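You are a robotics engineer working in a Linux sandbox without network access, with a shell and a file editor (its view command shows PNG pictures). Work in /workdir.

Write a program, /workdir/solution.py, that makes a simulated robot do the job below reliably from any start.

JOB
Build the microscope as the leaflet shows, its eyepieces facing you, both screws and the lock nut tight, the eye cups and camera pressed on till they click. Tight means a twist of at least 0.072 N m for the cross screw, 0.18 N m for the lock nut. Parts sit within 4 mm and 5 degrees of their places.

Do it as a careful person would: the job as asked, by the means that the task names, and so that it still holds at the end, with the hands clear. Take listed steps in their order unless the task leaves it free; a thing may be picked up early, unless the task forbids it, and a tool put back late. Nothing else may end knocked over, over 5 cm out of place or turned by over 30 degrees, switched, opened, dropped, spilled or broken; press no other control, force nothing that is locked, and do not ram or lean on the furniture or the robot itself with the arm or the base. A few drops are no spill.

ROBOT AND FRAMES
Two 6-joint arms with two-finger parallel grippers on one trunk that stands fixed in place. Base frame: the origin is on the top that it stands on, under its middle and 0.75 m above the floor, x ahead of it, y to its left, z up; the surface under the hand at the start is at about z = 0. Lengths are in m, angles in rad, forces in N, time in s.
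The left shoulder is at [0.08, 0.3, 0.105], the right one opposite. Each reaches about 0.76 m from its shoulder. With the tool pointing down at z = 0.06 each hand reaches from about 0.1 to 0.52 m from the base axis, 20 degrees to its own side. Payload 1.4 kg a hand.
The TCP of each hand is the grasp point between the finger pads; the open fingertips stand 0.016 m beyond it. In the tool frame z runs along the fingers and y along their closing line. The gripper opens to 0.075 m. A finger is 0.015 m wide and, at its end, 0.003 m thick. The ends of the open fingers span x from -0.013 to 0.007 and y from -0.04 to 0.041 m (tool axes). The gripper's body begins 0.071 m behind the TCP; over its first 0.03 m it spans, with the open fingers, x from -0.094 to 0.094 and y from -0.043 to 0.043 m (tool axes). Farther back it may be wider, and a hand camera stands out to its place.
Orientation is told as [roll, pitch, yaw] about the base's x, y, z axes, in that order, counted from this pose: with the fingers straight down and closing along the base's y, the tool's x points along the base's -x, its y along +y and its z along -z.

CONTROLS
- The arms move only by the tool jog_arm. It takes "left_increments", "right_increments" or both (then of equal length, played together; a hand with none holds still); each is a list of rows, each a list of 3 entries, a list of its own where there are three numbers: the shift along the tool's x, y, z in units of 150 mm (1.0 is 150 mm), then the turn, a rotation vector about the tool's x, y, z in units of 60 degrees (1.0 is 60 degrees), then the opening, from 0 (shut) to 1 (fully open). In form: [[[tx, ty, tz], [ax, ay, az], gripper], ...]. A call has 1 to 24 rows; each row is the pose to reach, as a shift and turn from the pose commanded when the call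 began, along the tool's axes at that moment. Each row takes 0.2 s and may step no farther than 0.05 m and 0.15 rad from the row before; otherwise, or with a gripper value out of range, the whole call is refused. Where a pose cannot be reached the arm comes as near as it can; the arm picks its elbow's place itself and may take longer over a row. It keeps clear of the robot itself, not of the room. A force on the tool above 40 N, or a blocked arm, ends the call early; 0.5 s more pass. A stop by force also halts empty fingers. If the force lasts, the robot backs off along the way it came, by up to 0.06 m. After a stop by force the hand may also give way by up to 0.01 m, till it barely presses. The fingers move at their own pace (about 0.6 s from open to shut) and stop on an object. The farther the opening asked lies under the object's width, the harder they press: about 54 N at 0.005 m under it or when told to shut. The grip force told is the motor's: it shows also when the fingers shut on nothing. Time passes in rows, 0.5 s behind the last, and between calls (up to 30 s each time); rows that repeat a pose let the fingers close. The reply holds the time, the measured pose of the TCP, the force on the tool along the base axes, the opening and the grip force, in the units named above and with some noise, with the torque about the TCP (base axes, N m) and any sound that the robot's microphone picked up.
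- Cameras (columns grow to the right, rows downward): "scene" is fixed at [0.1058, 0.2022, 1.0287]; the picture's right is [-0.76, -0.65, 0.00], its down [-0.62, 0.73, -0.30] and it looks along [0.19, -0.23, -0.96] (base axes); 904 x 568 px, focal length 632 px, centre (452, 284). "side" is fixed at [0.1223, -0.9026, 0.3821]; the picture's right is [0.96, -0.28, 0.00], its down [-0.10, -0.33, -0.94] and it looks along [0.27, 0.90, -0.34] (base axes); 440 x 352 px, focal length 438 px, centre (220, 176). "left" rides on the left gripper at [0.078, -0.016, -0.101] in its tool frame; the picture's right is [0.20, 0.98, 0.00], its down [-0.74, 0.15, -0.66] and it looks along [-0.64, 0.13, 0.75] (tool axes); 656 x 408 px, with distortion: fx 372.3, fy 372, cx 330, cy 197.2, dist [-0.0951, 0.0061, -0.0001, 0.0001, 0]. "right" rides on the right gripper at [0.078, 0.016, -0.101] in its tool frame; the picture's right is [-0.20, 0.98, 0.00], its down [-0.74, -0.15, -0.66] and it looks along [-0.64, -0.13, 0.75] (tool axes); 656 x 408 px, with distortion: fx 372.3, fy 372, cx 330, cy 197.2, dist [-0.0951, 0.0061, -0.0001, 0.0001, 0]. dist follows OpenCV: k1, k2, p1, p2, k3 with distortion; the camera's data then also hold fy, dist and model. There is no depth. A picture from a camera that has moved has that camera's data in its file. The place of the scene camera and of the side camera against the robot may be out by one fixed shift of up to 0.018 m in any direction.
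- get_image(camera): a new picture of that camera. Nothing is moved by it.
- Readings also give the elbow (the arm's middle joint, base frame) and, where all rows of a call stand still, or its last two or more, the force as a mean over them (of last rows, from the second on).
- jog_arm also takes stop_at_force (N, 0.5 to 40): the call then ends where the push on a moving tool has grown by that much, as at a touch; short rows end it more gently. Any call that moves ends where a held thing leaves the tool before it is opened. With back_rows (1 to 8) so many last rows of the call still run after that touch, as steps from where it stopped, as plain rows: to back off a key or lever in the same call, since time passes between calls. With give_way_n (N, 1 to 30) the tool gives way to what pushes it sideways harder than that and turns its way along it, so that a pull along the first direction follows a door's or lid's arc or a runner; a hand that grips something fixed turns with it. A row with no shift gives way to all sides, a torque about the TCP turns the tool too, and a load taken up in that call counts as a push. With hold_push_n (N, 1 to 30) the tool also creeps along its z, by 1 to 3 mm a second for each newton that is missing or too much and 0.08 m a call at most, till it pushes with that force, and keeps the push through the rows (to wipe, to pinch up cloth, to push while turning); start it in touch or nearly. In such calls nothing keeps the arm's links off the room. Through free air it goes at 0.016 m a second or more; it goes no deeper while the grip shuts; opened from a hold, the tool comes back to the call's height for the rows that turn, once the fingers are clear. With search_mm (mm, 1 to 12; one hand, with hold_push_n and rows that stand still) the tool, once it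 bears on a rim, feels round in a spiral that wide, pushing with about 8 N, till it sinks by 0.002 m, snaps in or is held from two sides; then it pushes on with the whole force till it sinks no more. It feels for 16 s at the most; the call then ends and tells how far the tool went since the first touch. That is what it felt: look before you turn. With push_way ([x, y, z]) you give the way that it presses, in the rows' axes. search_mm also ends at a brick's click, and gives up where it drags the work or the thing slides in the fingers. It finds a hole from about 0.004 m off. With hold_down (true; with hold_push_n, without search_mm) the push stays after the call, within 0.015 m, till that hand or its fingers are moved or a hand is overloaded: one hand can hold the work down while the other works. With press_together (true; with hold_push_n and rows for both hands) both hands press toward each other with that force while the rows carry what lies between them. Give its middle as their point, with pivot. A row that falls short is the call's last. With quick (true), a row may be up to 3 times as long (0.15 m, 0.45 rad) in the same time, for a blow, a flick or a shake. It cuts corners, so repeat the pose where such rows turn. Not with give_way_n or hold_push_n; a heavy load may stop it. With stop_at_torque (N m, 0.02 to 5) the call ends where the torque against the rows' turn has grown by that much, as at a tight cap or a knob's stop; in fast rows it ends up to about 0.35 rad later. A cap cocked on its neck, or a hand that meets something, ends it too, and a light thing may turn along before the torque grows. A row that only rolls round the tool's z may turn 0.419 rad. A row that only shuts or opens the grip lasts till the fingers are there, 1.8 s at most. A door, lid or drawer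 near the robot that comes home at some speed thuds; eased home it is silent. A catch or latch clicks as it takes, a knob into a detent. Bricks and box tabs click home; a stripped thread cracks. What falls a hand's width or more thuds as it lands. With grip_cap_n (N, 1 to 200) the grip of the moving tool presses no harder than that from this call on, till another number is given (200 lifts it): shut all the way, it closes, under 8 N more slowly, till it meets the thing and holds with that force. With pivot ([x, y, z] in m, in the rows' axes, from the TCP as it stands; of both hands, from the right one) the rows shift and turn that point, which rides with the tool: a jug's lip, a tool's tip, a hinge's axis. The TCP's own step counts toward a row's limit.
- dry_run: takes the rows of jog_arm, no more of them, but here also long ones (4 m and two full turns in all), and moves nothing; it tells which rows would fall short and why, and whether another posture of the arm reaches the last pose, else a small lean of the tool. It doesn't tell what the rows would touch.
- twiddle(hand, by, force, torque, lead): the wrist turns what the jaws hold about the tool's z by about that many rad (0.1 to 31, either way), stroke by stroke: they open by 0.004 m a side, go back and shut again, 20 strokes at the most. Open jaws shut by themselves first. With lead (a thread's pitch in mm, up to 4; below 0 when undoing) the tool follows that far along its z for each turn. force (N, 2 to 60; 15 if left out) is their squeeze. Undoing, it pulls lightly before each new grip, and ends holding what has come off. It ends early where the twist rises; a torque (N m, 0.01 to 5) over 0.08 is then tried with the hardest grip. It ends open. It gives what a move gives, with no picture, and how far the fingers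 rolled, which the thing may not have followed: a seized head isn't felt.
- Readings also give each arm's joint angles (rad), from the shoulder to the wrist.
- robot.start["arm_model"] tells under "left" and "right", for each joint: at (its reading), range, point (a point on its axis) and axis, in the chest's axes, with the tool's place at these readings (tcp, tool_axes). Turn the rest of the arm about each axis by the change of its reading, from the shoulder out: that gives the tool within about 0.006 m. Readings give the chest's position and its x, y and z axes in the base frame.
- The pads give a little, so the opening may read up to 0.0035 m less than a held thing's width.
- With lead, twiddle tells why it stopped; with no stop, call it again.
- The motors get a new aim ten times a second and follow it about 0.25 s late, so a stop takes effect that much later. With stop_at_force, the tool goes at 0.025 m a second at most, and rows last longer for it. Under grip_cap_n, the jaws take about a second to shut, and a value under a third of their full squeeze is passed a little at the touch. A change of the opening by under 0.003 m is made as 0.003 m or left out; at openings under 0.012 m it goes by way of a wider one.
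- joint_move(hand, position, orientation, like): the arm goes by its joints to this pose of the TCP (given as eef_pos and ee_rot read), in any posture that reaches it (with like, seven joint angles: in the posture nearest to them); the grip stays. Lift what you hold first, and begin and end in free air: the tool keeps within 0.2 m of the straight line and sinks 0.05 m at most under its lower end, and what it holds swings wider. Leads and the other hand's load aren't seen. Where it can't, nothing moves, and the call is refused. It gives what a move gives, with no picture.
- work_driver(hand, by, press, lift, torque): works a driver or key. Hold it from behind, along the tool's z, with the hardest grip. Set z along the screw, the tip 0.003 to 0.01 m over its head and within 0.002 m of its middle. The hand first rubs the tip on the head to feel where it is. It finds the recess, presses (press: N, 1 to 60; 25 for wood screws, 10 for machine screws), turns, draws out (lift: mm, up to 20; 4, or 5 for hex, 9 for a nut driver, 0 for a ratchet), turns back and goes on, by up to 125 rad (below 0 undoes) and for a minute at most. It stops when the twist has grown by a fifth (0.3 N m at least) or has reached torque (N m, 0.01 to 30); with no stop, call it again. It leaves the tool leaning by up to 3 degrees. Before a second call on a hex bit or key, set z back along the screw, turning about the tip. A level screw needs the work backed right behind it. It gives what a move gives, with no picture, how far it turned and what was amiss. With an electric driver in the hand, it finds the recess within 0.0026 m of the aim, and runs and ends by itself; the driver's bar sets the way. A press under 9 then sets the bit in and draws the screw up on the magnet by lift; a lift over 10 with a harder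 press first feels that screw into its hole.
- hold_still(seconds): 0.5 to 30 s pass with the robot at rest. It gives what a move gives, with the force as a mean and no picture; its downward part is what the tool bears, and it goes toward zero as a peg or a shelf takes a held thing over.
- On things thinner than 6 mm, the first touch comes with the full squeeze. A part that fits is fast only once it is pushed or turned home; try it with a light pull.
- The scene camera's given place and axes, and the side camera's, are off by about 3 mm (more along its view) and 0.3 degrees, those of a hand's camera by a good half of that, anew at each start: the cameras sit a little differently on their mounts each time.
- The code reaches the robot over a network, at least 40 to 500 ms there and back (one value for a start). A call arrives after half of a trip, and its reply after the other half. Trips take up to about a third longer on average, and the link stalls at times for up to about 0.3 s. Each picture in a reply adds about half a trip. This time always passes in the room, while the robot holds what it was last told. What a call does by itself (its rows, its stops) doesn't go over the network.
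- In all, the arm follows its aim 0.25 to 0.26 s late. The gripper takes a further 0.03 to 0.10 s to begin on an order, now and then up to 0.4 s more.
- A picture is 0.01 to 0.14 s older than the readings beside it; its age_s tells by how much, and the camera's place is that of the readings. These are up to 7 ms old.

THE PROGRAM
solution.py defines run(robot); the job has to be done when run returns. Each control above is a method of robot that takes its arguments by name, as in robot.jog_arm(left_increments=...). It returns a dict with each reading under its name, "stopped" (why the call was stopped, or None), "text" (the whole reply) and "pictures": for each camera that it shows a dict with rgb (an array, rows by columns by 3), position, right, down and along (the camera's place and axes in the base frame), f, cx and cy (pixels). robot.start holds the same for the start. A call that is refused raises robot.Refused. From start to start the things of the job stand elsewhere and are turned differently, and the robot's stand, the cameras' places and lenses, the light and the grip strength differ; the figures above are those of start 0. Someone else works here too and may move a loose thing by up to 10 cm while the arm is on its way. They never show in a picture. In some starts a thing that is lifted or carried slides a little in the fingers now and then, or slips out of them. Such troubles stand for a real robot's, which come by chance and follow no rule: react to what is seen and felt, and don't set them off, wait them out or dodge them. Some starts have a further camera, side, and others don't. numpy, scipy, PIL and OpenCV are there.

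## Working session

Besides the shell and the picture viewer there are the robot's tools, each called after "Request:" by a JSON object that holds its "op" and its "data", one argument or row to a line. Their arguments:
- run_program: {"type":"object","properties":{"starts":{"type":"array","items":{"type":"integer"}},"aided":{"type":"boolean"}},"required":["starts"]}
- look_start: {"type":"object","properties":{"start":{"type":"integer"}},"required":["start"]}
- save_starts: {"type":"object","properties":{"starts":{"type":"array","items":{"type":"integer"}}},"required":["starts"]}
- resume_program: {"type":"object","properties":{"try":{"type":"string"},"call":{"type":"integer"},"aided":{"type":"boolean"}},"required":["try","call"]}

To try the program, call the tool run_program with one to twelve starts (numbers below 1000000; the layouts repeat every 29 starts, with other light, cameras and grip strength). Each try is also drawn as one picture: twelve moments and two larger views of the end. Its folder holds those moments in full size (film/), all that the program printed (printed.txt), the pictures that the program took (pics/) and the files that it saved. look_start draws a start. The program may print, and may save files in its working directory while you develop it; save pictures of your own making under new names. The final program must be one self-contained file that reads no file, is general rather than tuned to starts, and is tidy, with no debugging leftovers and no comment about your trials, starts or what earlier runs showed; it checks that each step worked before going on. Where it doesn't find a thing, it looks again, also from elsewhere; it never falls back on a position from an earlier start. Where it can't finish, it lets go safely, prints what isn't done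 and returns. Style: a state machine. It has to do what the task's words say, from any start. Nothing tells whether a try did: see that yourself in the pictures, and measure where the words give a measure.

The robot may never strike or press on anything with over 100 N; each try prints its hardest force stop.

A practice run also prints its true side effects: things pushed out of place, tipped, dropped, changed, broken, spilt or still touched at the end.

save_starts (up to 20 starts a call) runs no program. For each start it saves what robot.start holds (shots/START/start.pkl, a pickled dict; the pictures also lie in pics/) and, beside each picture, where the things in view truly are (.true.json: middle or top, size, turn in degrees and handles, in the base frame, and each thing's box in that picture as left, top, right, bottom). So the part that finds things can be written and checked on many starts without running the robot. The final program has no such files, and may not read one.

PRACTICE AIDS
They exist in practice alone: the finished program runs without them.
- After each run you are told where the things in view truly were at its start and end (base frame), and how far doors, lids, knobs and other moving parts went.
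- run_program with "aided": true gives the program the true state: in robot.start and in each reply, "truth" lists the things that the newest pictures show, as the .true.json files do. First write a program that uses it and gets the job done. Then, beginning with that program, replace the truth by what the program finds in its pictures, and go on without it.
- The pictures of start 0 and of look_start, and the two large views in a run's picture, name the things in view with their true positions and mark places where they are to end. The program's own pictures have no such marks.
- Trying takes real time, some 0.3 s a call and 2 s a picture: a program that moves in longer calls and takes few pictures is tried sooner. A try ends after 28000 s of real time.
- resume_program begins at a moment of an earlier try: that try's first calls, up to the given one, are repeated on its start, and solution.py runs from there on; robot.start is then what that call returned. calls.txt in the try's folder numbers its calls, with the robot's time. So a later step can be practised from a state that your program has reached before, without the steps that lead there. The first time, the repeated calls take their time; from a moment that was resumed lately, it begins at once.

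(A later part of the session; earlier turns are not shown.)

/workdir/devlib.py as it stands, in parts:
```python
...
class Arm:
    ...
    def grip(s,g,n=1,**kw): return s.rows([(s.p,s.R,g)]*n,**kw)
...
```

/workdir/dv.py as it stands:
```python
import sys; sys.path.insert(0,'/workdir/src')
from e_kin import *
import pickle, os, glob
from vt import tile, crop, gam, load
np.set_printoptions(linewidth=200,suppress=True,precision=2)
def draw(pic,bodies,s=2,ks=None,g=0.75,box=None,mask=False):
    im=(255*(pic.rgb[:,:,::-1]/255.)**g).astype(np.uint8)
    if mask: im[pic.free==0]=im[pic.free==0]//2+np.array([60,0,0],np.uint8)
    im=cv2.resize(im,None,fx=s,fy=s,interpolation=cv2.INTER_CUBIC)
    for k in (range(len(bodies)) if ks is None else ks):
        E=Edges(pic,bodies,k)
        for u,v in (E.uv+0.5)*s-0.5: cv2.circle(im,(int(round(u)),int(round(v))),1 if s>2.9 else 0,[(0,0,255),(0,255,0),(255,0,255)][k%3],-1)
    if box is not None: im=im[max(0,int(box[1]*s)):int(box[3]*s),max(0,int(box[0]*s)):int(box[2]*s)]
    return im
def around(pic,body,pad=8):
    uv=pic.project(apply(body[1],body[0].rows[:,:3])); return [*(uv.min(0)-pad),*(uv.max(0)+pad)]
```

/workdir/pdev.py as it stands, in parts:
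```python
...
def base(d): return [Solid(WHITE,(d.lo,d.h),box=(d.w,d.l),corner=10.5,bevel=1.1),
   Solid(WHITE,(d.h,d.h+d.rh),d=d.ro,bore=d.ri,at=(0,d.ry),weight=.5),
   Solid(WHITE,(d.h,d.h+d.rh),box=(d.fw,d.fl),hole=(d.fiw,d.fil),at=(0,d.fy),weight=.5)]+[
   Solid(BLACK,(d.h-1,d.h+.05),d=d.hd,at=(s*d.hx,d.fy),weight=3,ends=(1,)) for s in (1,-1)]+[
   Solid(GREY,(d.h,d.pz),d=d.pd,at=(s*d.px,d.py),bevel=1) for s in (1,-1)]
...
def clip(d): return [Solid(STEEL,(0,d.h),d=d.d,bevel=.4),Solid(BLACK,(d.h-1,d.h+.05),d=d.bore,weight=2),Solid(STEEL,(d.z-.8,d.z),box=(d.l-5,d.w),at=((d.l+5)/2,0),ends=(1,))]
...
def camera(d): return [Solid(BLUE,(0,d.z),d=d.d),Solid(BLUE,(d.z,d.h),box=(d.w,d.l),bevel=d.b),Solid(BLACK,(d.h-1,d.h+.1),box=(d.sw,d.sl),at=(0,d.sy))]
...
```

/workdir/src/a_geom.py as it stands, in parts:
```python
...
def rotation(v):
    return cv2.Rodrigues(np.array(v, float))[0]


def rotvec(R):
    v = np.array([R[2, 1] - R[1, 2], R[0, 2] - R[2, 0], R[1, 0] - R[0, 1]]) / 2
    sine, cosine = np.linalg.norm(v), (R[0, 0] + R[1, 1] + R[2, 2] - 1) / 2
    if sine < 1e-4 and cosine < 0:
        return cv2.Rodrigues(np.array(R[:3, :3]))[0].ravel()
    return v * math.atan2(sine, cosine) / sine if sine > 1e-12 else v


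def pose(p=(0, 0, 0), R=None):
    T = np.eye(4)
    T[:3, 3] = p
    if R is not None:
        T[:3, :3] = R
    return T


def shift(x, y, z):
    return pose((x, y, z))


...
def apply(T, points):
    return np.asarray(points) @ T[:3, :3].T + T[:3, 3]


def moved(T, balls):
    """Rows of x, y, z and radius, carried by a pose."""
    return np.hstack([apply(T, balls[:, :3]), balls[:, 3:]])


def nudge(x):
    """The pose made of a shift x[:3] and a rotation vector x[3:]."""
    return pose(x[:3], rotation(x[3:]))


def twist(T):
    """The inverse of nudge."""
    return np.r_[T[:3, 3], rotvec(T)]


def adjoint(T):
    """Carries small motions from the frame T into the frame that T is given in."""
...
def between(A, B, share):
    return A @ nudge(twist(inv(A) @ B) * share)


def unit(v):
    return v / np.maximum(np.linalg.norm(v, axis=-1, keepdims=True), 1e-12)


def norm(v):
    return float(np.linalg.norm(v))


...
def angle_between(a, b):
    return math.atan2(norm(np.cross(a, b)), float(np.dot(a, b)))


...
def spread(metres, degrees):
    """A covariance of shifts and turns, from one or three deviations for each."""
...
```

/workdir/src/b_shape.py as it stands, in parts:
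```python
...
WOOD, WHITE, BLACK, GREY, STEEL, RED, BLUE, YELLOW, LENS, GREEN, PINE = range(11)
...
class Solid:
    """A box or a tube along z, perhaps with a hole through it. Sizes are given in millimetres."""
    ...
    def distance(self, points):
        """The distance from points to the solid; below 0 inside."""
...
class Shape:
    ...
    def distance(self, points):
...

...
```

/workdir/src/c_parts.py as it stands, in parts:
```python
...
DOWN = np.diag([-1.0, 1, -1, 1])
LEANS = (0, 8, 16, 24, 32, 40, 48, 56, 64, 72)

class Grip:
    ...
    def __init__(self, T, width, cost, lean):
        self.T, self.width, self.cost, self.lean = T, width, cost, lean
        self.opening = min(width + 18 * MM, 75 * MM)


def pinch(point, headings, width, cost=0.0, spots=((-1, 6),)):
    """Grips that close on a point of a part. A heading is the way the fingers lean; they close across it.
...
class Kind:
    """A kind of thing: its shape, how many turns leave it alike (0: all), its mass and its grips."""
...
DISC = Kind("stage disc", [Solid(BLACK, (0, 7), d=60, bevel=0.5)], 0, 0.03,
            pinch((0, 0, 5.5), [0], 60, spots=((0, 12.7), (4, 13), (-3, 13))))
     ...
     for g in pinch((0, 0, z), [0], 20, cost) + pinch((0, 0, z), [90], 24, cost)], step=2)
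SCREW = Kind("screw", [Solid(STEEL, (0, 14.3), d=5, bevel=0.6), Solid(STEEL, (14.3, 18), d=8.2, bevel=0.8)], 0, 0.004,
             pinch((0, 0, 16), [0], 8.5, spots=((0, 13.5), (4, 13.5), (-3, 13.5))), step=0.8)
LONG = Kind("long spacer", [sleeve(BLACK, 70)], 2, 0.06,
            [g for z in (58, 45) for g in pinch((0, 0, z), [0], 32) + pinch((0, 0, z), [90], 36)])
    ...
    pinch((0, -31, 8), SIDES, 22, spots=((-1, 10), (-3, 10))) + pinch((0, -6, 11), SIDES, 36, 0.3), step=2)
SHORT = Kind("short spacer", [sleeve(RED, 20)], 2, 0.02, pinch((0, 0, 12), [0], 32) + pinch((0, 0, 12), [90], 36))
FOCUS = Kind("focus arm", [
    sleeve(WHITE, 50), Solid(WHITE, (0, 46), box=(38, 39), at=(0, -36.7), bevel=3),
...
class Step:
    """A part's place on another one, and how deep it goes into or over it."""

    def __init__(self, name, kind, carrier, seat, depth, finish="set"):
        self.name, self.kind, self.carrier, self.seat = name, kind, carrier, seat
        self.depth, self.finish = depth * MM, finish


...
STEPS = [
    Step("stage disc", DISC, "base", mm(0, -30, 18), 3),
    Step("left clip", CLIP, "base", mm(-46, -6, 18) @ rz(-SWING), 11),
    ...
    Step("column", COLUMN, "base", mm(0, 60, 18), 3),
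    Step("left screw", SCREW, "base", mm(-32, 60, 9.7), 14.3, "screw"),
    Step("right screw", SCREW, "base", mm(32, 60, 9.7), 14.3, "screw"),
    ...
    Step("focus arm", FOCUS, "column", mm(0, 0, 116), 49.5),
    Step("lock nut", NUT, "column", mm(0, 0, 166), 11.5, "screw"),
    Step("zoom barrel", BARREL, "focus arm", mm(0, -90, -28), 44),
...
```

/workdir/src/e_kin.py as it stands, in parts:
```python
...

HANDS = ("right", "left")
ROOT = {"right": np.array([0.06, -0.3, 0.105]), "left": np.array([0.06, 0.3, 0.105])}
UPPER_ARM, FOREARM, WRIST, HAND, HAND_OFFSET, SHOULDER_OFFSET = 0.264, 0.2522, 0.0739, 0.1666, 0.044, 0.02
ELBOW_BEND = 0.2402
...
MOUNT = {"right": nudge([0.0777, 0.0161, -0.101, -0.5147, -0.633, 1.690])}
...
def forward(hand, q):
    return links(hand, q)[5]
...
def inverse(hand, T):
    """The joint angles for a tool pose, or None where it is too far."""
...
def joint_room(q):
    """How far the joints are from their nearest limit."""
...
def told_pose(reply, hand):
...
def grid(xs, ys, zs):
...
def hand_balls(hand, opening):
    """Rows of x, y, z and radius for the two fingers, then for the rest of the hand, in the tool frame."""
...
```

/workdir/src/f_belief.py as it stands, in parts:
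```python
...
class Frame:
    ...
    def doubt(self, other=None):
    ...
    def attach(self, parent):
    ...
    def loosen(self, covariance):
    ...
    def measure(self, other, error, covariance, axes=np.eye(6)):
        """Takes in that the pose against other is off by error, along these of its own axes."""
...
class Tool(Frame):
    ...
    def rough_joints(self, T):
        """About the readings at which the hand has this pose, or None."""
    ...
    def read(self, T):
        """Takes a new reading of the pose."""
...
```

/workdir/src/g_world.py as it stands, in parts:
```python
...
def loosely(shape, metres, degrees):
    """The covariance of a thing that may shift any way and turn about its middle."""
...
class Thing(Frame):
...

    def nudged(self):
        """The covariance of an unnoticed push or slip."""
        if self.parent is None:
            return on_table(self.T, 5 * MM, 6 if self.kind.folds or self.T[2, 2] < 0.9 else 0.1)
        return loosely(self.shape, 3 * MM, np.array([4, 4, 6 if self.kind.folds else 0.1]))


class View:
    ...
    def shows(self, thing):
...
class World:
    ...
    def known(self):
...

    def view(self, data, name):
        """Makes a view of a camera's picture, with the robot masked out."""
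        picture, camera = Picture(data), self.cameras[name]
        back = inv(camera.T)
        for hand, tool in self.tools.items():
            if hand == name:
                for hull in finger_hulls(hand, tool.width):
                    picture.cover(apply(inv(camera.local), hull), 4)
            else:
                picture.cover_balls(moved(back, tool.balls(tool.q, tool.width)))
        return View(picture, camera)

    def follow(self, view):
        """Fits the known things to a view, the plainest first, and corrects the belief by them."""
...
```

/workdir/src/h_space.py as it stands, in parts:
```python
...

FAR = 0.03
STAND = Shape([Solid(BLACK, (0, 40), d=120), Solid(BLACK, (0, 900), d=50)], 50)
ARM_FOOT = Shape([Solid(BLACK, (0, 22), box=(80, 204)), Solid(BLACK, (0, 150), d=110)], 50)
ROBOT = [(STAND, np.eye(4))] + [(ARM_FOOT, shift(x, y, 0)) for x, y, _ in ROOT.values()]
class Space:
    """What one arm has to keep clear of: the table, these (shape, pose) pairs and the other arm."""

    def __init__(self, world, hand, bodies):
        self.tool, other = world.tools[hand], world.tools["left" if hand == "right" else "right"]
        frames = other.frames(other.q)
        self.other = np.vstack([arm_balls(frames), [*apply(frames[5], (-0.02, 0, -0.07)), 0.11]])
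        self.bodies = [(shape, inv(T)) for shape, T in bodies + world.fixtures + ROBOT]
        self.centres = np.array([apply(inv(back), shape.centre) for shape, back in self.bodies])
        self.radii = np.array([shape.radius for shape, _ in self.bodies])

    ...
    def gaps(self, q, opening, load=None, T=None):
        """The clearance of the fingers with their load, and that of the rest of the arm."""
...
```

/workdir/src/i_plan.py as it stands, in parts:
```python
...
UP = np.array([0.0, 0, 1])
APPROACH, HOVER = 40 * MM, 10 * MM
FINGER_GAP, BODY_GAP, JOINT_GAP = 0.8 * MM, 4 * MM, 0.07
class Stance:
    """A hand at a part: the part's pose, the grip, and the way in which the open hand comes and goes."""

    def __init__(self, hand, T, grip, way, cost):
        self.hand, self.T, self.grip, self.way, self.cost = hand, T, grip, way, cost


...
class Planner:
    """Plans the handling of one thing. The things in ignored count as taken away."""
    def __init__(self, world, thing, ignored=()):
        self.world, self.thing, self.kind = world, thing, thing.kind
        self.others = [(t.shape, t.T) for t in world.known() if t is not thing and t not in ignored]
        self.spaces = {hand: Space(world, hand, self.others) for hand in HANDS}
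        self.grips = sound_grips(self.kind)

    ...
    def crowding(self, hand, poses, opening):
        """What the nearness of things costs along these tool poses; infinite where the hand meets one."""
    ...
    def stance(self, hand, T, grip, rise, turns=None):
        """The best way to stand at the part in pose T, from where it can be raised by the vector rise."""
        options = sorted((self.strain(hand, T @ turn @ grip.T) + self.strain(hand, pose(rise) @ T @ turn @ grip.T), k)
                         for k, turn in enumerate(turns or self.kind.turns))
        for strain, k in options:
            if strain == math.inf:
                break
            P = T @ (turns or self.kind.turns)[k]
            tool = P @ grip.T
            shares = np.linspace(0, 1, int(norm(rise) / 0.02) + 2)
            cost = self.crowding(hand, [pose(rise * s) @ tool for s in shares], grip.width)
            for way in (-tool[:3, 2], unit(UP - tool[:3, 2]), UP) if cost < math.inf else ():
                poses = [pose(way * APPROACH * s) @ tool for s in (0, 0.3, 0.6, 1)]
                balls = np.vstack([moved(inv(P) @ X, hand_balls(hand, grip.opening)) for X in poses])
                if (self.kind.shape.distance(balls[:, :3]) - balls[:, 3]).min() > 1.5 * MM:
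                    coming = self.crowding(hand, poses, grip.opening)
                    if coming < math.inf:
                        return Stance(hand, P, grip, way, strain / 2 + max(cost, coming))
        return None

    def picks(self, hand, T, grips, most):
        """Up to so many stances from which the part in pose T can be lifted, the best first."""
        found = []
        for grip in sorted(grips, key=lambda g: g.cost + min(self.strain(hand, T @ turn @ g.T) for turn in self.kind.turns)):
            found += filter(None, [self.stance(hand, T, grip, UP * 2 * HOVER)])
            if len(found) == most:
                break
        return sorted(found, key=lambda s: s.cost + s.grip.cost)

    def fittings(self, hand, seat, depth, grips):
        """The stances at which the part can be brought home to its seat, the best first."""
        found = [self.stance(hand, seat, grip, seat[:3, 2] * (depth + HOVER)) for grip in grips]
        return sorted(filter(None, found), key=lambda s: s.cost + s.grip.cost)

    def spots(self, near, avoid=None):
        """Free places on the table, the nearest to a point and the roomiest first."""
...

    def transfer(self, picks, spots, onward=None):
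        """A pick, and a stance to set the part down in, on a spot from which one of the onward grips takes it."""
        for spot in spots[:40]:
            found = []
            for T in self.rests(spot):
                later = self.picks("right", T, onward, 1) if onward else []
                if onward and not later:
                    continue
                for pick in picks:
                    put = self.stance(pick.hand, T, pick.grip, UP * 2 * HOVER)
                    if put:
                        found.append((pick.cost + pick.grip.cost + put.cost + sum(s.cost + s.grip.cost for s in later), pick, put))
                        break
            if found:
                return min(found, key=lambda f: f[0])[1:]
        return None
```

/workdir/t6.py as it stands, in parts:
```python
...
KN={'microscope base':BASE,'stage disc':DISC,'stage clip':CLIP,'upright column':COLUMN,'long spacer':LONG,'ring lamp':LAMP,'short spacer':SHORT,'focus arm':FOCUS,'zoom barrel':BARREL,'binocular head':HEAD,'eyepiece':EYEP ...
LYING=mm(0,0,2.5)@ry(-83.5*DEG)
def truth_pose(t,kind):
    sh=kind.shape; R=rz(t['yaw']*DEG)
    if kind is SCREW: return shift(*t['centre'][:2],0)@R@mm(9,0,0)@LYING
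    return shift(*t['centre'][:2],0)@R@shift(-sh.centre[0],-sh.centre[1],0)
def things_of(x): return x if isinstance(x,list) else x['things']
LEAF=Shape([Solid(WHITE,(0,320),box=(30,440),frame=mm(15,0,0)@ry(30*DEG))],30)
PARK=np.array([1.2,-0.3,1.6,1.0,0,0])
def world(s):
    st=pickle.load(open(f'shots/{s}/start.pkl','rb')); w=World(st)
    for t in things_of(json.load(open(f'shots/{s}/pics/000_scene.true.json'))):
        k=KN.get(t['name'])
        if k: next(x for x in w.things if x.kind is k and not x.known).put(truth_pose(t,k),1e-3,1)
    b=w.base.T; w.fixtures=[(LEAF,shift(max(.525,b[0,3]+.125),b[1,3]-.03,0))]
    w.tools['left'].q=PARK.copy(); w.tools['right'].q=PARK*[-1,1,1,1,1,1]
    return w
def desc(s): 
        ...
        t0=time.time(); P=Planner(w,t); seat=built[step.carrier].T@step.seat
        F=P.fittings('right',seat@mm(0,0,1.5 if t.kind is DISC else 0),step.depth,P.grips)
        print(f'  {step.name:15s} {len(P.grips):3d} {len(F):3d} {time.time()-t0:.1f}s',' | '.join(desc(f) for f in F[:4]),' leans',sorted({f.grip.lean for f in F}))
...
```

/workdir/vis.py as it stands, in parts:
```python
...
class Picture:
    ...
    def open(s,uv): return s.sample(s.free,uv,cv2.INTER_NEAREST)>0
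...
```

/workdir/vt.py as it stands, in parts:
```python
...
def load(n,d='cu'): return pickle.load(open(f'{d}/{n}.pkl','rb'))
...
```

```bash
cd /workdir
python3 - <<'E'
import re
def sub(f,a,b,n=1):
    s=open(f).read(); assert a in s,(f,a); open(f,'w').write(s.replace(a,b,n))
sub('src/c_parts.py','''        self.opening = min(width + 18 * MM, 75 * MM)
''','')
sub('src/c_parts.py','''SCREW = Kind("screw", [Solid(STEEL, (0, 14.3), d=5, bevel=0.6), Solid(STEEL, (14.3, 18), d=8.2, bevel=0.8)], 0, 0.004,
             pinch((0, 0, 16), [0], 8.5, spots=((0, 13.5), (4, 13.5), (-3, 13.5))), step=0.8)''',
'''SCREW = Kind("screw", [Solid(STEEL, (0, 14.3), d=5, bevel=0.6), Solid(STEEL, (14.3, 18), d=8.2, bevel=0.8)], 0, 0.004,
             pinch((0, 0, 16), [0], 8.2, spots=((0, 13.5), (4, 13.5), (-3, 13.5))) + pinch((0, 0, 15), [90], 8.2, 0.2)[:0],
             step=0.8, rest=mm(0, 0, 2.5) @ ry(83.5 * DEG))''')
sub('src/c_parts.py',' + pinch((0, 0, 15), [90], 8.2, 0.2)[:0]','')
sub('src/c_parts.py','''    """A part's place on another one, and how deep it goes into or over it."""

    def __init__(self, name, kind, carrier, seat, depth, finish="set"):
        self.name, self.kind, self.carrier, self.seat = name, kind, carrier, seat
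        self.depth, self.finish = depth * MM, finish
''','''    """A part's place on another one, how deep it goes into or over it, and how far short the hand may let go."""

    def __init__(self, name, kind, carrier, seat, depth, finish="set", short=0.0):
        self.name, self.kind, self.carrier, self.seat = name, kind, carrier, seat
        self.depth, self.finish, self.short = depth * MM, finish, short * MM
''')
sub('src/c_parts.py','mm(0, -30, 18), 3)','mm(0, -30, 18), 3, short=1.5)')
sub('src/c_parts.py','14.3, "screw")','14.3, "screw", 8.3)',2)
sub('src/c_parts.py','11.5, "screw")','11.5, "screw", 11)')
sub('src/c_parts.py','pinch((0, 0, 12), [0], 32) + pinch((0, 0, 12), [90], 36))','\n             pinch((0, 0, 13), [0], 32, spots=((-1, 9),)) + pinch((0, 0, 13), [90], 36, spots=((-1, 9),)))')
sub('src/c_parts.py','2, 0.02, \n','2, 0.02,\n')
sub('src/c_parts.py','LEANS = (0, 8, 16, 24, 32, 40, 48, 56, 64, 72)','LEANS = (0, 10, 20, 27, 33, 39, 45, 51, 57, 64, 72)')
sub('src/i_plan.py','''    def __init__(self, hand, T, grip, way, cost):
        self.hand, self.T, self.grip, self.way, self.cost = hand, T, grip, way, cost
''','''    def __init__(self, hand, T, grip, way, opening, cost):
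        self.hand, self.T, self.grip, self.way, self.opening, self.cost = hand, T, grip, way, opening, cost
''')
sub('src/i_plan.py','''            for way in (-tool[:3, 2], unit(UP - tool[:3, 2]), UP) if cost < math.inf else ():
                poses = [pose(way * APPROACH * s) @ tool for s in (0, 0.3, 0.6, 1)]
                balls = np.vstack([moved(inv(P) @ X, hand_balls(hand, grip.opening)) for X in poses])
                if (self.kind.shape.distance(balls[:, :3]) - balls[:, 3]).min() > 1.5 * MM:
                    coming = self.crowding(hand, poses, grip.opening)
                    if coming < math.inf:
                        return Stance(hand, P, grip, way, strain / 2 + max(cost, coming))
''','''            for gape in (16 * MM, 7 * MM) if cost < math.inf else ():
                opening = min(grip.width + gape, 75 * MM)
                for way in (-tool[:3, 2], unit(UP - tool[:3, 2]), UP):
                    poses = [pose(way * APPROACH * s) @ tool for s in (0, 0.3, 0.6, 1)]
                    balls = np.vstack([moved(inv(P) @ X, hand_balls(hand, opening)) for X in poses])
                    if (self.kind.shape.distance(balls[:, :3]) - balls[:, 3]).min() > 1.5 * MM:
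                        coming = self.crowding(hand, poses, opening)
                        if coming < math.inf:
                            return Stance(hand, P, grip, way, opening, strain / 2 + max(cost, coming) + 2 * MM / gape)
''')
sub('src/i_plan.py','''    def fittings(self, hand, seat, depth, grips):
        """The stances at which the part can be brought home to its seat, the best first."""
        found = [self.stance(hand, seat, grip, seat[:3, 2] * (depth + HOVER)) for grip in grips]
''','''    def fittings(self, hand, seat, step, grips):
        """The stances at which the part can be brought home to its seat, the best first."""
        rise = seat[:3, 2] * (step.depth - step.short + HOVER)
        found = [self.stance(hand, seat @ shift(0, 0, step.short), grip, rise) for grip in grips]
''')
sub('t6.py',"P.fittings('right',seat@mm(0,0,1.5 if t.kind is DISC else 0),step.depth,P.grips)","P.fittings('right',seat,step,P.grips)")
sub('t6.py',"return shift(*t['centre'][:2],0)@R@mm(9,0,0)@LYING","return shift(*t['centre'][:2],0)@R@rz(math.pi)@mm(-9,0,0)@SCREW.rest")
E
python3 t6.py 0 5 | cut -c1-190
```

```text
start 0 [ 0.33 -0.06] -89.0
  stage disc       66   4 0.5s c0.7 l0 w60 h0 | c0.7 l0 w60 h0 | c0.7 l0 w60 h0 | c0.7 l0 w60 h0  leans [0]
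  left clip       282  52 0.4s c0.5 l10 w12 h63 | c0.5 l0 w12 h0 | c0.5 l0 w12 h0 | c0.5 l20 w12 h63  leans [0, 10, 20, 27, 33, 39, 45, 51, 57]
  right clip      282 105 0.6s c0.5 l0 w12 h0 | c0.5 l0 w12 h0 | c0.5 l0 w12 h0 | c0.5 l0 w12 h0  leans [0, 10, 20, 27, 33, 39, 45, 51, 57]
  column          130  74 0.3s c0.4 l39 w24 h1 | c0.4 l45 w24 h1 | c0.4 l33 w24 h1 | c0.4 l45 w24 h1  leans [20, 27, 33, 39, 45, 51, 57, 64, 72]
  left screw       66   7 0.8s c0.8 l57 w8 h-29 | c0.8 l57 w8 h-29 | c1.0 l51 w8 h-44 | c1.1 l51 w8 h-44  leans [39, 45, 51, 57]
  right screw      66  14 0.7s c0.6 l45 w8 h106^ | c0.7 l45 w8 h106^ | c0.7 l57 w8 h46 | c0.8 l51 w8 h106^  leans [39, 45, 51, 57]
  long spacer      88  14 0.2s c0.6 l64 w36 h1 | c0.6 l72 w32 h91 | c0.7 l57 w32 h91^ | c0.8 l64 w32 h91  leans [39, 45, 51, 57, 64, 72]
  ring lamp        58   1 0.0s c1.0 l33 w22 h1  leans [33]
  short spacer     44  19 0.1s c0.6 l45 w36 h1 | c0.6 l64 w32 h91 | c0.6 l57 w32 h91 | c0.7 l72 w32 h91  leans [27, 33, 39, 45, 51, 57, 64, 72]
  focus arm        78  13 0.1s c0.4 l45 w66 h1 | c0.4 l51 w66 h1 | c0.4 l39 w66 h1 | c0.4 l57 w66 h1  leans [27, 33, 39, 45, 51, 57, 64, 72]
  lock nut         22  14 0.1s c0.4 l51 w32 h31 | c0.4 l45 w32 h31 | c0.4 l57 w32 h31 | c0.4 l39 w32 h31  leans [27, 33, 39, 45, 51, 57, 64, 72]
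  zoom barrel      22  14 0.1s c0.5 l57 w58 h46 | c0.5 l64 w58 h46 | c0.5 l51 w58 h46 | c0.6 l57 w58 h-14^  leans [27, 33, 39, 45, 51, 57, 64, 72]
  binocular head   79   3 0.1s c0.5 l45 w56 h1 | c0.5 l39 w56 h1 | c0.6 l33 w56 h1  leans [33, 39, 45]
  left eyepiece    22  17 0.1s c0.6 l39 w28 h60^ | c0.6 l45 w28 h69^ | c0.6 l33 w28 h51^ | c0.6 l72 w28 h88  leans [10, 20, 27, 33, 39, 45, 51, 57, 64, 72]
  right eyepiece   22  20 0.1s c0.6 l27 w28 h41 | c0.6 l33 w28 h51^ | c0.6 l64 w28 h81^ | c0.6 l39 w28 h60^  leans [10, 20, 27, 33, 39, 45, 51, 57, 64, 72]
  left eye cup     22  15 0.2s c0.5 l45 w34 h63 | c0.5 l39 w34 h55 | c0.5 l51 w34 h69 | c0.5 l33 w34 h44  leans [10, 20, 27, 33, 39, 45, 51, 57, 64, 72]
  right eye cup    22  20 0.1s c0.6 l39 w34 h55 | c0.6 l33 w34 h48 | c0.6 l27 w34 h37 | c0.6 l20 w34 h22  leans [10, 20, 27, 33, 39, 45, 51, 57, 64, 72]
  camera tube      22   9 0.1s c0.4 l45 w30 h46 | c0.4 l39 w30 h46 | c0.5 l33 w30 h46 | c0.5 l51 w30 h46  leans [33, 39, 45, 51, 57, 64, 72]
  camera           44   7 0.1s c0.5 l64 w40 h1 | c0.5 l57 w40 h1 | c0.5 l64 w40 h91 | c0.5 l72 w40 h91  leans [51, 57, 64, 72]
start 5 [ 0.4  -0.39] -99.0
  stage disc       66   4 0.5s c0.7 l0 w60 h0 | c0.7 l0 w60 h0 | c0.7 l0 w60 h0 | c0.7 l0 w60 h0  leans [0]
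  left clip       282  97 0.5s c0.5 l0 w12 h0 | c0.5 l0 w12 h0 | c0.5 l10 w12 h53 | c0.6 l10 w12 h-127^  leans [0, 10, 20, 27, 33, 39, 45, 51, 57]
  right clip      282  79 0.5s c0.5 l0 w12 h0 | c0.5 l0 w12 h0 | c0.5 l10 w12 h-71 | c0.6 l10 w12 h109^  leans [0, 10, 20, 27, 33, 39, 45, 51, 57]
  column          130  24 0.2s c0.3 l39 w24 h-9 | c0.3 l45 w24 h-9 | c0.3 l45 w24 h-9 | c0.3 l39 w24 h-9  leans [20, 27, 33, 39, 45, 51, 57, 64, 72]
  left screw       66  18 0.8s c0.6 l45 w8 h-84^ | c0.7 l45 w8 h-84^ | c0.7 l57 w8 h-39 | c0.8 l51 w8 h-84^  leans [0, 39, 45, 51, 57]
  right screw      66  29 0.7s c0.7 l45 w8 h51^ | c0.7 l45 w8 h51^ | c0.7 l39 w8 h51^ | c0.7 l39 w8 h51^  leans [0, 10, 20, 27, 33, 39, 45, 51, 57]
  long spacer      88   2 0.0s c0.6 l64 w36 h-9 | c0.8 l64 w36 h-9  leans [64]
  ring lamp        58   1 0.0s c0.9 l33 w22 h-9  leans [33]
  short spacer     44   5 0.0s c0.6 l45 w36 h-9 | c0.6 l39 w36 h-9 | c0.7 l33 w36 h-9 | c0.8 l51 w36 h-9  leans [27, 33, 39, 45, 51]
  focus arm        78  15 0.1s c0.3 l45 w66 h-9 | c0.3 l39 w66 h-9 | c0.3 l51 w66 h-9 | c0.3 l33 w66 h-9  leans [20, 27, 33, 39, 45, 51, 57, 64, 72]
  lock nut         22  15 0.1s c0.4 l51 w32 h-9 | c0.4 l45 w32 h-9 | c0.4 l57 w32 h-9 | c0.4 l39 w32 h-9  leans [27, 33, 39, 45, 51, 57, 64, 72]
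  zoom barrel      22  15 0.2s c0.4 l45 w58 h-9 | c0.4 l39 w58 h-9 | c0.4 l51 w58 h-9 | c0.4 l33 w58 h-9  leans [20, 27, 33, 39, 45, 51, 57, 64, 72]
  binocular head   79   4 0.1s c0.4 l45 w56 h-9 | c0.4 l39 w56 h-9 | c0.4 l33 w56 h-9 | c0.4 l27 w56 h-9  leans [27, 33, 39, 45]
  left eyepiece    22  13 0.2s c0.4 l0 w28 h-9 | c0.4 l0 w28 h-9 | c0.5 l10 w28 h-9 | c0.5 l10 w28 h-9  leans [0, 10, 20, 27, 33, 39, 45]
  right eyepiece   22  13 0.1s c0.5 l0 w28 h-9 | c0.5 l0 w28 h-9 | c0.5 l10 w28 h-12 | c0.5 l10 w28 h-17  leans [0, 10, 20, 27, 33, 39, 45, 51]
  left eye cup     22  13 0.2s c0.5 l0 w34 h-9 | c0.5 l0 w34 h-9 | c0.5 l10 w34 h-9 | c0.6 l10 w34 h-9  leans [0, 10, 20, 27, 33, 39, 45]
  right eye cup    22  14 0.1s c0.5 l10 w34 h-12 | c0.5 l0 w34 h-9 | c0.5 l0 w34 h-9 | c0.6 l10 w34 h-20  leans [0, 10, 20, 27, 33, 39, 45, 51]
  camera tube      22   5 0.1s c0.4 l39 w30 h-9 | c0.4 l45 w30 h-9 | c0.5 l33 w30 h-9 | c0.5 l51 w30 h-9  leans [33, 39, 45, 51, 57]
  camera           44   6 0.0s c0.4 l57 w40 h-9 | c0.4 l51 w40 h-9 | c0.4 l64 w40 h-9 | c0.4 l45 w40 h-9  leans [39, 45, 51, 57, 64, 72]
```

```bash
cd /workdir; sed -i 's/APPROACH, HOVER = 40 \* MM, 10 \* MM/APPROACH, HOVER = 40 * MM, 17 * MM/' src/i_plan.py
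sed -i 's/UP \* 2 \* HOVER/UP * HOVER/g' src/i_plan.py
python3 - <<'E'
def sub(f,a,b,n=1):
    s=open(f).read(); assert a in s,(f,a); open(f,'w').write(s.replace(a,b,n))
sub('src/h_space.py','''    def __init__(self, world, hand, bodies):
        self.tool, other = world.tools[hand], world.tools["left" if hand == "right" else "right"]
        frames = other.frames(other.q)
''','''    def __init__(self, world, hand, bodies, parked=False):
        self.tool, other = world.tools[hand], world.tools[OTHER[hand]]
        frames = other.frames(PARK[other.hand] if parked else other.q)
''')
sub('src/h_space.py','FAR = 0.03\n','''FAR = 0.03
PARK = {"right": np.array([-1.2, -0.3, 1.6, 1.0, 0, 0]), "left": np.array([1.2, -0.3, 1.6, 1.0, 0, 0])}
''')
sub('src/e_kin.py','HANDS = ("right", "left")\n','HANDS = ("right", "left")\nOTHER = {"right": "left", "left": "right"}\n')
sub('src/i_plan.py','Space(world, hand, self.others)','Space(world, hand, self.others, True)')
sub('src/g_world.py','''    def view(self, data, name):''','''    def table(self):
        return grid(np.arange(0.12, 0.5, 0.015), np.arange(-0.46, 0.15, 0.015), 0.0)

    def view(self, data, name):''')
sub('t6.py','PARK=np.array([1.2,-0.3,1.6,1.0,0,0])\n','')
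sub('t6.py',"    w.tools['left'].q=PARK.copy(); w.tools['right'].q=PARK*[-1,1,1,1,1,1]\n",'')
E
cat > src/j_arm.py <<'E'
from i_plan import *
# ---------------------------------------------------------------------------------------------
# Moving an arm. Goals are true poses of the tool; what is sent is in terms of its readings.

FULL = 75 * MM


class Trouble(Exception):
    """Something has not gone as planned."""


class Arm:
    def __init__(self, robot, world, hand):
        self.robot, self.world, self.hand, self.tool = robot, world, hand, world.tools[hand]
        self.aim = self.told = told_pose(robot.start, hand)
        self.opening, self.cap, self.reply = FULL, 200, robot.start
        self.lead = np.zeros(6)

    @property
    def held(self):
        return next((thing for thing in self.world.known() if thing.parent is self.tool), None)

    @property
    def force(self):
        return np.array(self.reply[self.hand + "_wrist_force"])

    def play(self, poses, **options):
        """Sends poses as rows, and tells whether all of them were played."""
        for k in range(0, len(poses), 20):
            steps = [twist(inv(self.aim) @ T) for T in poses[k:k + 20]]
            rows = [[(x[:3] / 0.15).tolist(), (x[3:] / (60 * DEG)).tolist(), self.opening / FULL] for x in steps]
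            self.reply = self.robot.jog_arm(**{self.hand + "_increments": rows}, **options)
            self.aim, self.told = poses[k:k + 20][-1], told_pose(self.reply, self.hand)
            self.tool.read(self.told)
            self.tool.width = self.reply[self.hand + "_gripper_width"]
            if self.reply["stopped"] or "out of reach" in self.reply["text"] or "would meet" in self.reply["text"]:
                self.aim, self.lead = self.told, np.zeros(6)
                return False
        return True

    def joints_for(self, T):
        q = self.tool.joints_for(T)
        if joint_room(q) < -0.03:
            raise Trouble("the %s arm does not reach" % self.hand)
        return q

    def command(self, T):
        """The pose to ask for so that the tool truly comes to T."""
        X = forward(self.hand, self.joints_for(T))
        return pose(X[:3, 3] + self.lead[:3], rotation(self.lead[3:]) @ X[:3, :3])

    def glide(self, goals, pace=0.01, **options):
        """Goes along straight lines through the goals, by pace metres a row."""
        poses = [self.aim]
        for start, T in zip([self.tool.T] + goals, goals):
            x = twist(inv(start) @ T)
            n = int(max(norm(x[:3]) / pace, norm(x[3:]) / min(10 * pace, 0.12))) + 1
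            for k in range(n):
                goal = self.command(between(start, T, (k + 1) / n))
                y = twist(inv(poses[-1]) @ goal)
                m = int(max(norm(y[:3]) / 0.045, norm(y[3:]) / 0.14)) + 1
                poses += [poses[-1] @ nudge(y * (i + 1) / m) for i in range(m)]
        return self.play(poses[1:], **options)

    def settle(self, T, tolerance, point=(0, 0, 0)):
        """Creeps to T till a point of the tool is within tolerance of its place there."""
        for _ in range(6):
            X = forward(self.hand, self.joints_for(T))
            error = np.r_[X[:3, 3] - self.told[:3, 3], rotvec(X[:3, :3] @ self.told[:3, :3].T)]
            if norm(apply(X, point) - apply(self.told, point)) < tolerance and norm(error[3:]) < 15 * tolerance:
                return True
            self.lead = np.clip(self.lead + 0.7 * error, -LEAD_LIMIT, LEAD_LIMIT)
            self.play([self.command(T)])
        return False

    def travel(self, q, opening=None):
        """Goes to these joint readings on a path that is clear of everything."""
        held = self.held
        space = Space(self.world, self.hand, [(t.shape, t.T) for t in self.world.known() if t is not held])
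        if held:
            path = space.path(self.tool.q, q, self.tool.width, apply(held.local, held.kind.skin))
        else:
            self.opening = self.opening if opening is None else opening
            path = space.path(self.tool.q, q, max(self.opening, self.tool.width))
        if path is None:
            raise Trouble("the %s arm finds no free path" % self.hand)
        poses, start = [], inverse(self.hand, self.aim)
        for a, b in zip([self.tool.q if start is None else start] + path, path):
            poses += joint_rows(self.hand, a, b)
        self.lead = np.zeros(6)
        if not self.play(poses):
            raise Trouble("the %s arm was stopped on its way" % self.hand)
        self.aim = between(self.aim, self.told, 0.25)

    def grip(self, opening, cap=None):
        self.opening, options = opening, {}
        if cap is not None and cap != self.cap:
            self.cap = options["grip_cap_n"] = cap
        self.play([self.aim], **options)
        return self.tool.width


LEAD_LIMIT = np.array([0.012] * 3 + [0.06] * 3)


def joint_rows(hand, a, b):
    """Tool poses along a line of joint angles, with a gentle start and end."""
    frames = [forward(hand, a + (b - a) * s) for s in np.linspace(0, 1, 13)]
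    steps = np.array([twist(inv(A) @ B) for A, B in zip(frames, frames[1:])])
    rows = 12 * max(np.linalg.norm(steps[:, :3], axis=1).max() / 0.04, np.linalg.norm(steps[:, 3:], axis=1).max() / 0.125)
    speeds = np.r_[0.25, 0.6, np.ones(max(math.ceil(rows - 1.7), 0)), 0.55, 0.22, 0.08]
    return [forward(hand, a + (b - a) * s) for s in np.cumsum(speeds) / speeds.sum()]
E
cat > src/k_hands.py <<'E'
from j_arm import *
# ---------------------------------------------------------------------------------------------
# Looking, picking and putting.


class Lost(Trouble):
    """A thing is not where it was believed to be."""


POSTURES = [rz(heading * DEG) @ ry(-lean * DEG) @ DOWN @ rz(roll * DEG)
            for heading in range(0, 360, 20) for lean in (0, 15, 30, 45) for roll in (0, 45, -45, 90, -90, 135, -135, 180)
            if lean or not roll]


class Hands:
    def __init__(self, robot):
        self.robot, self.world = robot, World(robot.start)
        self.arms = {hand: Arm(robot, self.world, hand) for hand in HANDS}

    def look(self, camera):
        data = self.robot.get_image(camera=camera)["pictures"][camera]
        return self.world.follow(self.world.view(data, camera))

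    def park(self, hand):
        arm = self.arms[hand]
        if np.abs(arm.tool.q - PARK[hand]).max() > 0.1:
            arm.travel(PARK[hand], FULL)

    def use(self, hand):
        self.park(OTHER[hand])
        return self.arms[hand]

    def viewpoint(self, hand, point, distances, wish):
        """Joints at which the hand's camera looks at a point. wish gives a cost for the line of sight."""
        tool, options = self.world.tools[hand], []
        space = Space(self.world, hand, [(t.shape, t.T) for t in self.world.known()], True)
        ray = MOUNT[hand][:3, :3] @ unit(np.array([0, -0.18, 1]))
        for k, distance in enumerate(distances):
            for R in POSTURES:
                q = tool.rough_joints(pose(point) @ R @ pose(-MOUNT[hand][:3, 3] - ray * distance))
                if joint_room(q) > 0.1:
                    options.append((wish(R[:3, :3] @ ray) + 0.15 * norm(q - tool.q) + 0.2 * k, len(options), q))
        return next((q for _, _, q in sorted(options)[:150] if min(space.gaps(q, FULL)) > 0.02), None)

    def pick(self, thing, stance):
        arm = self.use(stance.hand)
        grip, planned = inv(thing.T) @ stance.T @ stance.grip.T, thing.T

        def goal(back):
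            return pose(stance.way * back) @ thing.T @ grip

        arm.travel(arm.joints_for(goal(APPROACH)), stance.opening)
        for back in (APPROACH, 14 * MM):
            if back < APPROACH:
                arm.settle(goal(APPROACH), 2 * MM)
                arm.glide([goal(back)])
            if not self.look(arm.hand).shows(thing):
                arm.glide([goal(APPROACH)])
                raise Lost("the %s is not seen in its place" % thing.kind.name)
            if np.linalg.norm(apply(thing.T, thing.kind.skin) - apply(planned, thing.kind.skin), axis=1).max() > 8 * MM:
                arm.glide([goal(APPROACH)])
                raise Trouble("the %s has moved" % thing.kind.name)
        arm.settle(goal(14 * MM), 1 * MM)
        arm.glide([goal(0)], 5 * MM)
        arm.settle(goal(0), 0.7 * MM)
        width = arm.grip(0, thing.kind.squeeze)
        note("grip", thing.kind.name, width, twist(inv(goal(0)) @ arm.tool.T))
        if abs(width - stance.grip.width + 1.5 * MM) > 3.5 * MM:
            arm.grip(stance.opening)
            arm.glide([goal(APPROACH)])
            raise Lost("the fingers missed the %s" % thing.kind.name)
        self.clasp(arm, thing, grip)
        arm.glide([pose(UP * HOVER) @ arm.tool.T], 5 * MM)
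        return grip

    def clasp(self, arm, thing, grip):
        """Takes in that the closing fingers have centred the thing and squared it to themselves."""
        thing.attach(arm.tool)
        A = adjoint(inv(thing.local))
        thing.loosen(A @ spread(np.array([0.3, 3, 0.3]) * MM, np.array([2, 0.5, 2])) @ A.T)
        axes = np.eye(6)[[1, 3, 5]]
        arm.tool.measure(thing, axes @ twist(thing.local @ grip), np.diag([0.3 * MM, 0.5 * DEG, 0.5 * DEG]) ** 2, axes)
        arm.tool.load = thing.kind.mass

    def release(self, arm, stance, parent):
        thing = arm.held
        thing.attach(parent)
        arm.tool.load = 0.0
        arm.grip(stance.opening)
        return thing

    def withdraw(self, arm, stance):
        T = arm.tool.T
        arm.glide([pose(stance.way * 8 * MM) @ T], 4 * MM)
        arm.glide([pose(stance.way * APPROACH) @ T])


def note(*words):
    pass
E
```

```text
(no output)
```

```bash
cd /workdir; python3 - <<'E'
def sub(f,a,b,n=1):
    s=open(f).read(); assert a in s,(f,a); open(f,'w').write(s.replace(a,b,n))
sub('src/g_world.py','''    def nudged(self):''','''    def relabel(self, T):
        """Takes a pose that leaves the thing alike as its pose."""
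        A, P = adjoint(inv(T) @ self.T), self.belief.P
        self.local = self.local @ inv(self.T) @ T
        P[self.slot] = A @ P[self.slot]
        P[:, self.slot] = P[:, self.slot] @ A.T

    def nudged(self):''')
sub('src/k_hands.py','''        grip, planned = inv(thing.T) @ stance.T @ stance.grip.T, thing.T

        def goal''','''        grip, planned = stance.grip.T, stance.T
        thing.relabel(min((thing.T @ turn for turn in thing.kind.turns), key=lambda T: norm(T - planned)))

        def goal''')
sub('src/k_hands.py','''        return grip

''','''
''')
sub('src/k_hands.py','''

def note(*words):''','''
    def put(self, stance):
        """Sets the held thing down on the table."""
        arm = self.arms[stance.hand]
        thing = arm.held

        def goal(height):
            return pose(UP * height) @ stance.T @ inv(thing.local)

        arm.travel(arm.joints_for(goal(HOVER)))
        self.look(arm.hand)
        arm.settle(goal(HOVER), 2 * MM)
        arm.glide([goal(4 * MM), goal(-1.5 * MM)], 4 * MM)
        note("put", thing.kind.name, twist(inv(stance.T) @ thing.T))
        self.release(arm, stance, None)
        thing.put(shift(*(thing.T - stance.T)[:2, 3], 0) @ stance.T, 1.5 * MM, 2 if thing.kind.folds else 0.1)
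        self.withdraw(arm, stance)
        self.look(arm.hand)

    def insert(self, step, carrier, stance):
        """Brings the held thing into or over its seat."""
        arm = self.arms[stance.hand]
        thing = arm.held
        seat = step.seat @ min(thing.kind.turns, key=lambda turn: norm(carrier.T @ step.seat @ turn - stance.T))

        def goal(height):
            return carrier.T @ seat @ shift(0, 0, height) @ inv(thing.local)

        def offset():
            return twist(inv(carrier.T @ seat) @ thing.T)

        arm.travel(arm.joints_for(goal(step.depth + HOVER)))
        self.look(arm.hand)
        arm.settle(goal(step.depth + HOVER), 1.5 * MM, thing.local[:3, 3])
        arm.glide([goal(step.depth + 4 * MM)], 5 * MM)
        self.look(arm.hand)
        arm.settle(goal(step.depth + 4 * MM), 0.4 * MM, thing.local[:3, 3])
        note("hover", offset(), np.sqrt(np.diag(thing.doubt(carrier))), arm.force)
        arm.glide([goal(step.depth - 5 * MM)], 1.5 * MM)
        note("probe", offset() - [0, 0, step.depth, 0, 0, 0], arm.force)
        if offset()[2] > step.depth - 2 * MM:
            way = arm.aim[:3, :3].T @ -(carrier.T @ seat)[:3, 2]
            arm.play([arm.aim] * 2, hold_push_n=8, search_mm=4, push_way=way.tolist())
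            note("search", offset() - [0, 0, step.depth, 0, 0, 0], arm.force, arm.reply["text"].split("chest axes")[-1][55:])
            arm.aim, arm.lead = arm.told, np.zeros(6)
        if offset()[2] > step.depth - 2 * MM:
            raise Trouble("the %s does not go in" % step.name)
        start, axis = arm.tool.T, (carrier.T @ seat)[:3, 2]
        arm.lead = np.r_[arm.aim[:3, 3] - arm.told[:3, 3], rotvec(arm.aim[:3, :3] @ arm.told[:3, :3].T)]
        arm.glide([pose(axis * (step.short - 2.5 * MM - offset()[2])) @ start], 5 * MM)
        note("home", offset(), arm.force)


def note(*words):''')
E
cat > dev.py <<'E'
# dev harness: call counting, checkpoints, overlays, truth
import sys,os,pickle,json,time,io
sys.path[:0]=['/workdir','/workdir/src']
import importlib
MODS=sorted(f[:-3] for f in os.listdir('/workdir/src') if f.endswith('.py'))
top=importlib.import_module(MODS[-1]); globals().update({k:v for k,v in vars(top).items() if not k.startswith('__')})
import dv
from t6 import KN,truth_pose,things_of,LEAF,desc
def fmt(x):
    if isinstance(x,np.ndarray):
        if x.shape==(6,): return '[%s|%s]'%(' '.join('%.1f'%(v*1e3) for v in x[:3]),' '.join('%.1f'%(v/DEG) for v in x[3:]))
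        return '['+' '.join('%.3g'%v for v in x.ravel())+']'
    return '%.4g'%x if isinstance(x,float) else str(x)
class Rob:
    def __init__(s,robot): s.r,s.n,s.start,s.Refused,s.t,s.truth=robot,0,robot.start,robot.Refused,0,None; s.log=open('log.txt','w')
    def __getattr__(s,k):
        def f(**kw):
            s.n+=1; r=getattr(s.r,k)(**kw); s.t=r.get('time_s',s.t)
            if 'truth' in r: s.truth=things_of(r['truth'])
            ex=[l for l in r.get('text','').split('\n') if not l.startswith(('time_s','left_','right_','chest','stops so far')) and k!='get_image']
            if ex: s.note('   !',' / '.join(ex)[:400])
            return r
        return f
    def note(s,*a): print(s.n,*map(fmt,a),file=s.log,flush=True)
R=[None]
def _note(*a): R[0].note(*a)
for m in MODS:
    if hasattr(sys.modules[m],'note'): sys.modules[m].note=_note
note=_note
NAMED={}
for k,v in list(globals().items()):
    if isinstance(v,Kind):
        NAMED[k]=v; NAMED[k+'.s']=v.shape
        for i,g in enumerate(v.grips): NAMED[f'{k}.g{i}']=g
for i,st in enumerate(STEPS): NAMED[f'st{i}']=st
IDS={id(v):k for k,v in NAMED.items()}
class Pk(pickle.Pickler):
    def persistent_id(s,o): return 'robot' if isinstance(o,Rob) else IDS.get(id(o))
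class Up(pickle.Unpickler):
    def persistent_load(s,k): return R[0] if k=='robot' else NAMED[k]
def save(obj,tag):
    os.makedirs('ck',exist_ok=True); Pk(open(f'ck/{R[0].n}.pkl','wb')).dump(obj); note('== checkpoint',tag,'t=%.0f'%R[0].t)
def restore(path):
    if R[0] is not None: R[0].n=int(os.path.basename(path)[:-4])
    return Up(open(path,'rb')).load()
_look=Hands.look
def look(s,camera,*a,**k):
    t0=time.time(); v=_look(s,camera,*a,**k); back=inv(v.camera.T)
    bodies=[(t.shape,back@t.T) for t in s.world.known() if t in v.amount]
    os.makedirs('o',exist_ok=True); cv2.imwrite(f'o/{R[0].n}.jpg',dv.draw(v.picture,bodies,2,g=0.7)); cv2.imwrite(f'o/{R[0].n}r.jpg',v.picture.rgb[:,:,::-1])
    pickle.dump((v.picture.rgb,[(t.kind.name,back@t.T) for t in s.world.known() if t in v.amount],v.picture.f,v.picture.c,v.picture.k,v.picture.free),open(f'o/{R[0].n}.pkl','wb'))
    note('  look',camera,' '.join(f'{t.kind.name.split()[-1][:5]}:{v.amount[t]:.0f}/{q:.2f}' for t,q in v.quality.items()))
    return v
Hands.look=look
def start(robot):
    R[0]=Rob(robot); return R[0]
def from_truth(w,truth):
    for t in truth:
        k=KN.get(t['name'])
        if k is None: continue
        T=truth_pose(t,k)
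        if any(x.kind is k and norm(apply(x.T,k.shape.centre)-apply(T,k.shape.centre))<0.012 for x in w.known()): continue
        x=next((x for x in w.things if x.kind is k and not x.known),None)
        if x: x.put(T,1.5*MM,1.5 if k.folds or k is SCREW else .1)
E
cat > solution.py <<'E'
import sys; sys.path.insert(0,'/workdir')
from dev import *
import traceback
RESUME=None
UPTO=4
def fetch(H,thing,step,carrier):
    w=H.world
    for attempt in range(4):
        P=Planner(w,thing); F=P.fittings('right',carrier.T@step.seat,step,P.grips)
        note('fittings',len(F),*[desc(f) for f in F[:3]])
        picks=P.picks('right',thing.T,[f.grip for f in F],6)
        try:
            if picks:
                cost={f.grip:f for f in F}; p=min(picks,key=lambda p:p.cost+p.grip.cost+cost[p.grip].cost)
                note('pick',desc(p),'fit',desc(cost[p.grip])); H.pick(thing,p); return cost[p.grip]
            for hand in HANDS:
                picks=P.picks(hand,thing.T,P.grips,6)
                plan=picks and P.transfer(picks,P.spots((thing.T[:3,3]+w.base.T[:3,3])/2),[f.grip for f in F])
                if plan: break
            note('transfer',hand,desc(plan[0]),desc(plan[1]),plan[1].T[:2,3])
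            H.pick(thing,plan[0]); H.put(plan[1])
        except Trouble as e: note('trouble',e)
def run(robot):
    rob=start(robot)
    try:
        if RESUME: H,built,k0=restore(RESUME); w=H.world
        else:
            H=Hands(rob); w=H.world; from_truth(w,things_of(robot.start['truth'])); b=w.base.T
            w.fixtures=[(LEAF,shift(max(.525,b[0,3]+.125),b[1,3]-.03,0))]
            for hand in HANDS[::-1]:
                arm=H.arms[hand]; arm.glide([shift(-.02,0,.05)@arm.tool.T]); H.park(hand)
            H.look('scene'); from_truth(w,rob.truth)
            for hand in HANDS[::-1]:
                arm=H.use(hand); sg=1 if hand=='left' else -1
                for k,(p,az) in enumerate([((.3,sg*.1),-60*sg),((.45,sg*.3),-40),((.3,sg*.25),70),(b[:2,3],0),(b[:2,3],80),(b[:2,3],-80)]):
                    want=unit(np.array([math.cos(az*DEG),math.sin(az*DEG),-1.0]))
                    q=H.viewpoint(hand,np.r_[p,0],(0.28,0.33),lambda d:angle_between(d,want))
                    if q is None: continue
                    arm.travel(q); H.look(hand); from_truth(w,rob.truth)
            built={'base':w.base}; k0=0
        for k,step in list(enumerate(STEPS))[k0:UPTO]:
            save((H,built,k),step.name)
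            thing=next(t for t in w.known() if t.kind is step.kind and t.parent is None); carrier=built[step.carrier]
            st=fetch(H,thing,step,carrier); arm=H.arms['right']
            H.insert(step,carrier,st)
            H.release(arm,st,carrier); thing.loosen(loosely(thing.shape,.7*MM,1)); H.withdraw(arm,st); H.look('right')
            note('result',twist(inv(step.seat)@thing.local)); built[step.name]=thing
        save((H,built,UPTO),'end')
    except Exception: note(traceback.format_exc())
E
python3 -c "import solution"
```

```text
(no output)
```

Request:
{"op": "run_program", "data": {
  "starts": [0],
  "aided": true
}}

```text
start 0: the program ran to its end; ended at 6 s after 2 calls; force stops 0; side effects: none; picture: runs/011_start0/film.png
truly, at the start (base frame, m): microscope base middle [0.333, -0.063, 0.015], turned -89.0 degrees; stage disc middle [0.175, 0.202, 0.004], turned 153.0 degrees; stage clip middle [0.501, -0.084, 0.009], turned -89.0 degrees; stage clip middle [0.136, 0.104, 0.009], turned 96.0 degrees; upright column middle [0.575, 0.214, 0.089], turned 10.0 degrees; long spacer middle [0.452, 0.286, 0.035], turned -13.0 degrees; ring lamp middle [0.392, 0.11, 0.01], turned 180.0 degrees; short spacer middle [0.544, 0.324, 0.01], turned -137.0 degrees; focus arm middle [0.324, 0.249, 0.025], turned -104.0 degrees; zoom barrel middle [0.485, -0.23, 0.051], turned -99.0 degrees; binocular head middle [0.423, -0.344, 0.031], turned 11.0 degrees; eyepiece middle [0.55, -0.415, 0.022], turned -94.0 degrees; eyepiece middle [0.31, -0.38, 0.022], turned 139.0 degrees; camera tube middle [0.364, -0.206, 0.021], turned -98.0 degrees; cross screw middle [0.206, -0.11, 0.004], turned 32.0 degrees; cross screw middle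 [0.258, -0.312, 0.004], turned -133.0 degrees
truly, at the end (base frame, m): microscope base middle [0.333, -0.063, 0.015], turned -89.0 degrees; stage disc middle [0.175, 0.202, 0.004], turned 153.0 degrees; stage clip middle [0.501, -0.084, 0.009], turned -89.0 degrees; stage clip middle [0.136, 0.104, 0.009], turned 96.0 degrees; upright column middle [0.575, 0.214, 0.089], turned 10.0 degrees; long spacer middle [0.452, 0.286, 0.035], turned -13.0 degrees; ring lamp middle [0.392, 0.11, 0.01], turned 180.0 degrees; short spacer middle [0.544, 0.324, 0.01], turned -137.0 degrees; focus arm middle [0.324, 0.249, 0.025], turned -104.0 degrees; zoom barrel middle [0.485, -0.23, 0.051], turned -99.0 degrees; binocular head middle [0.423, -0.344, 0.031], turned 11.0 degrees; eyepiece middle [0.55, -0.415, 0.022], turned -94.0 degrees; eyepiece middle [0.31, -0.38, 0.022], turned 139.0 degrees; camera tube middle [0.364, -0.206, 0.021], turned -98.0 degrees; cross screw middle [0.206, -0.11, 0.004], turned 32.0 degrees; cross screw middle [0.258, -0.312, 0.004], turned -133.0 degrees
```

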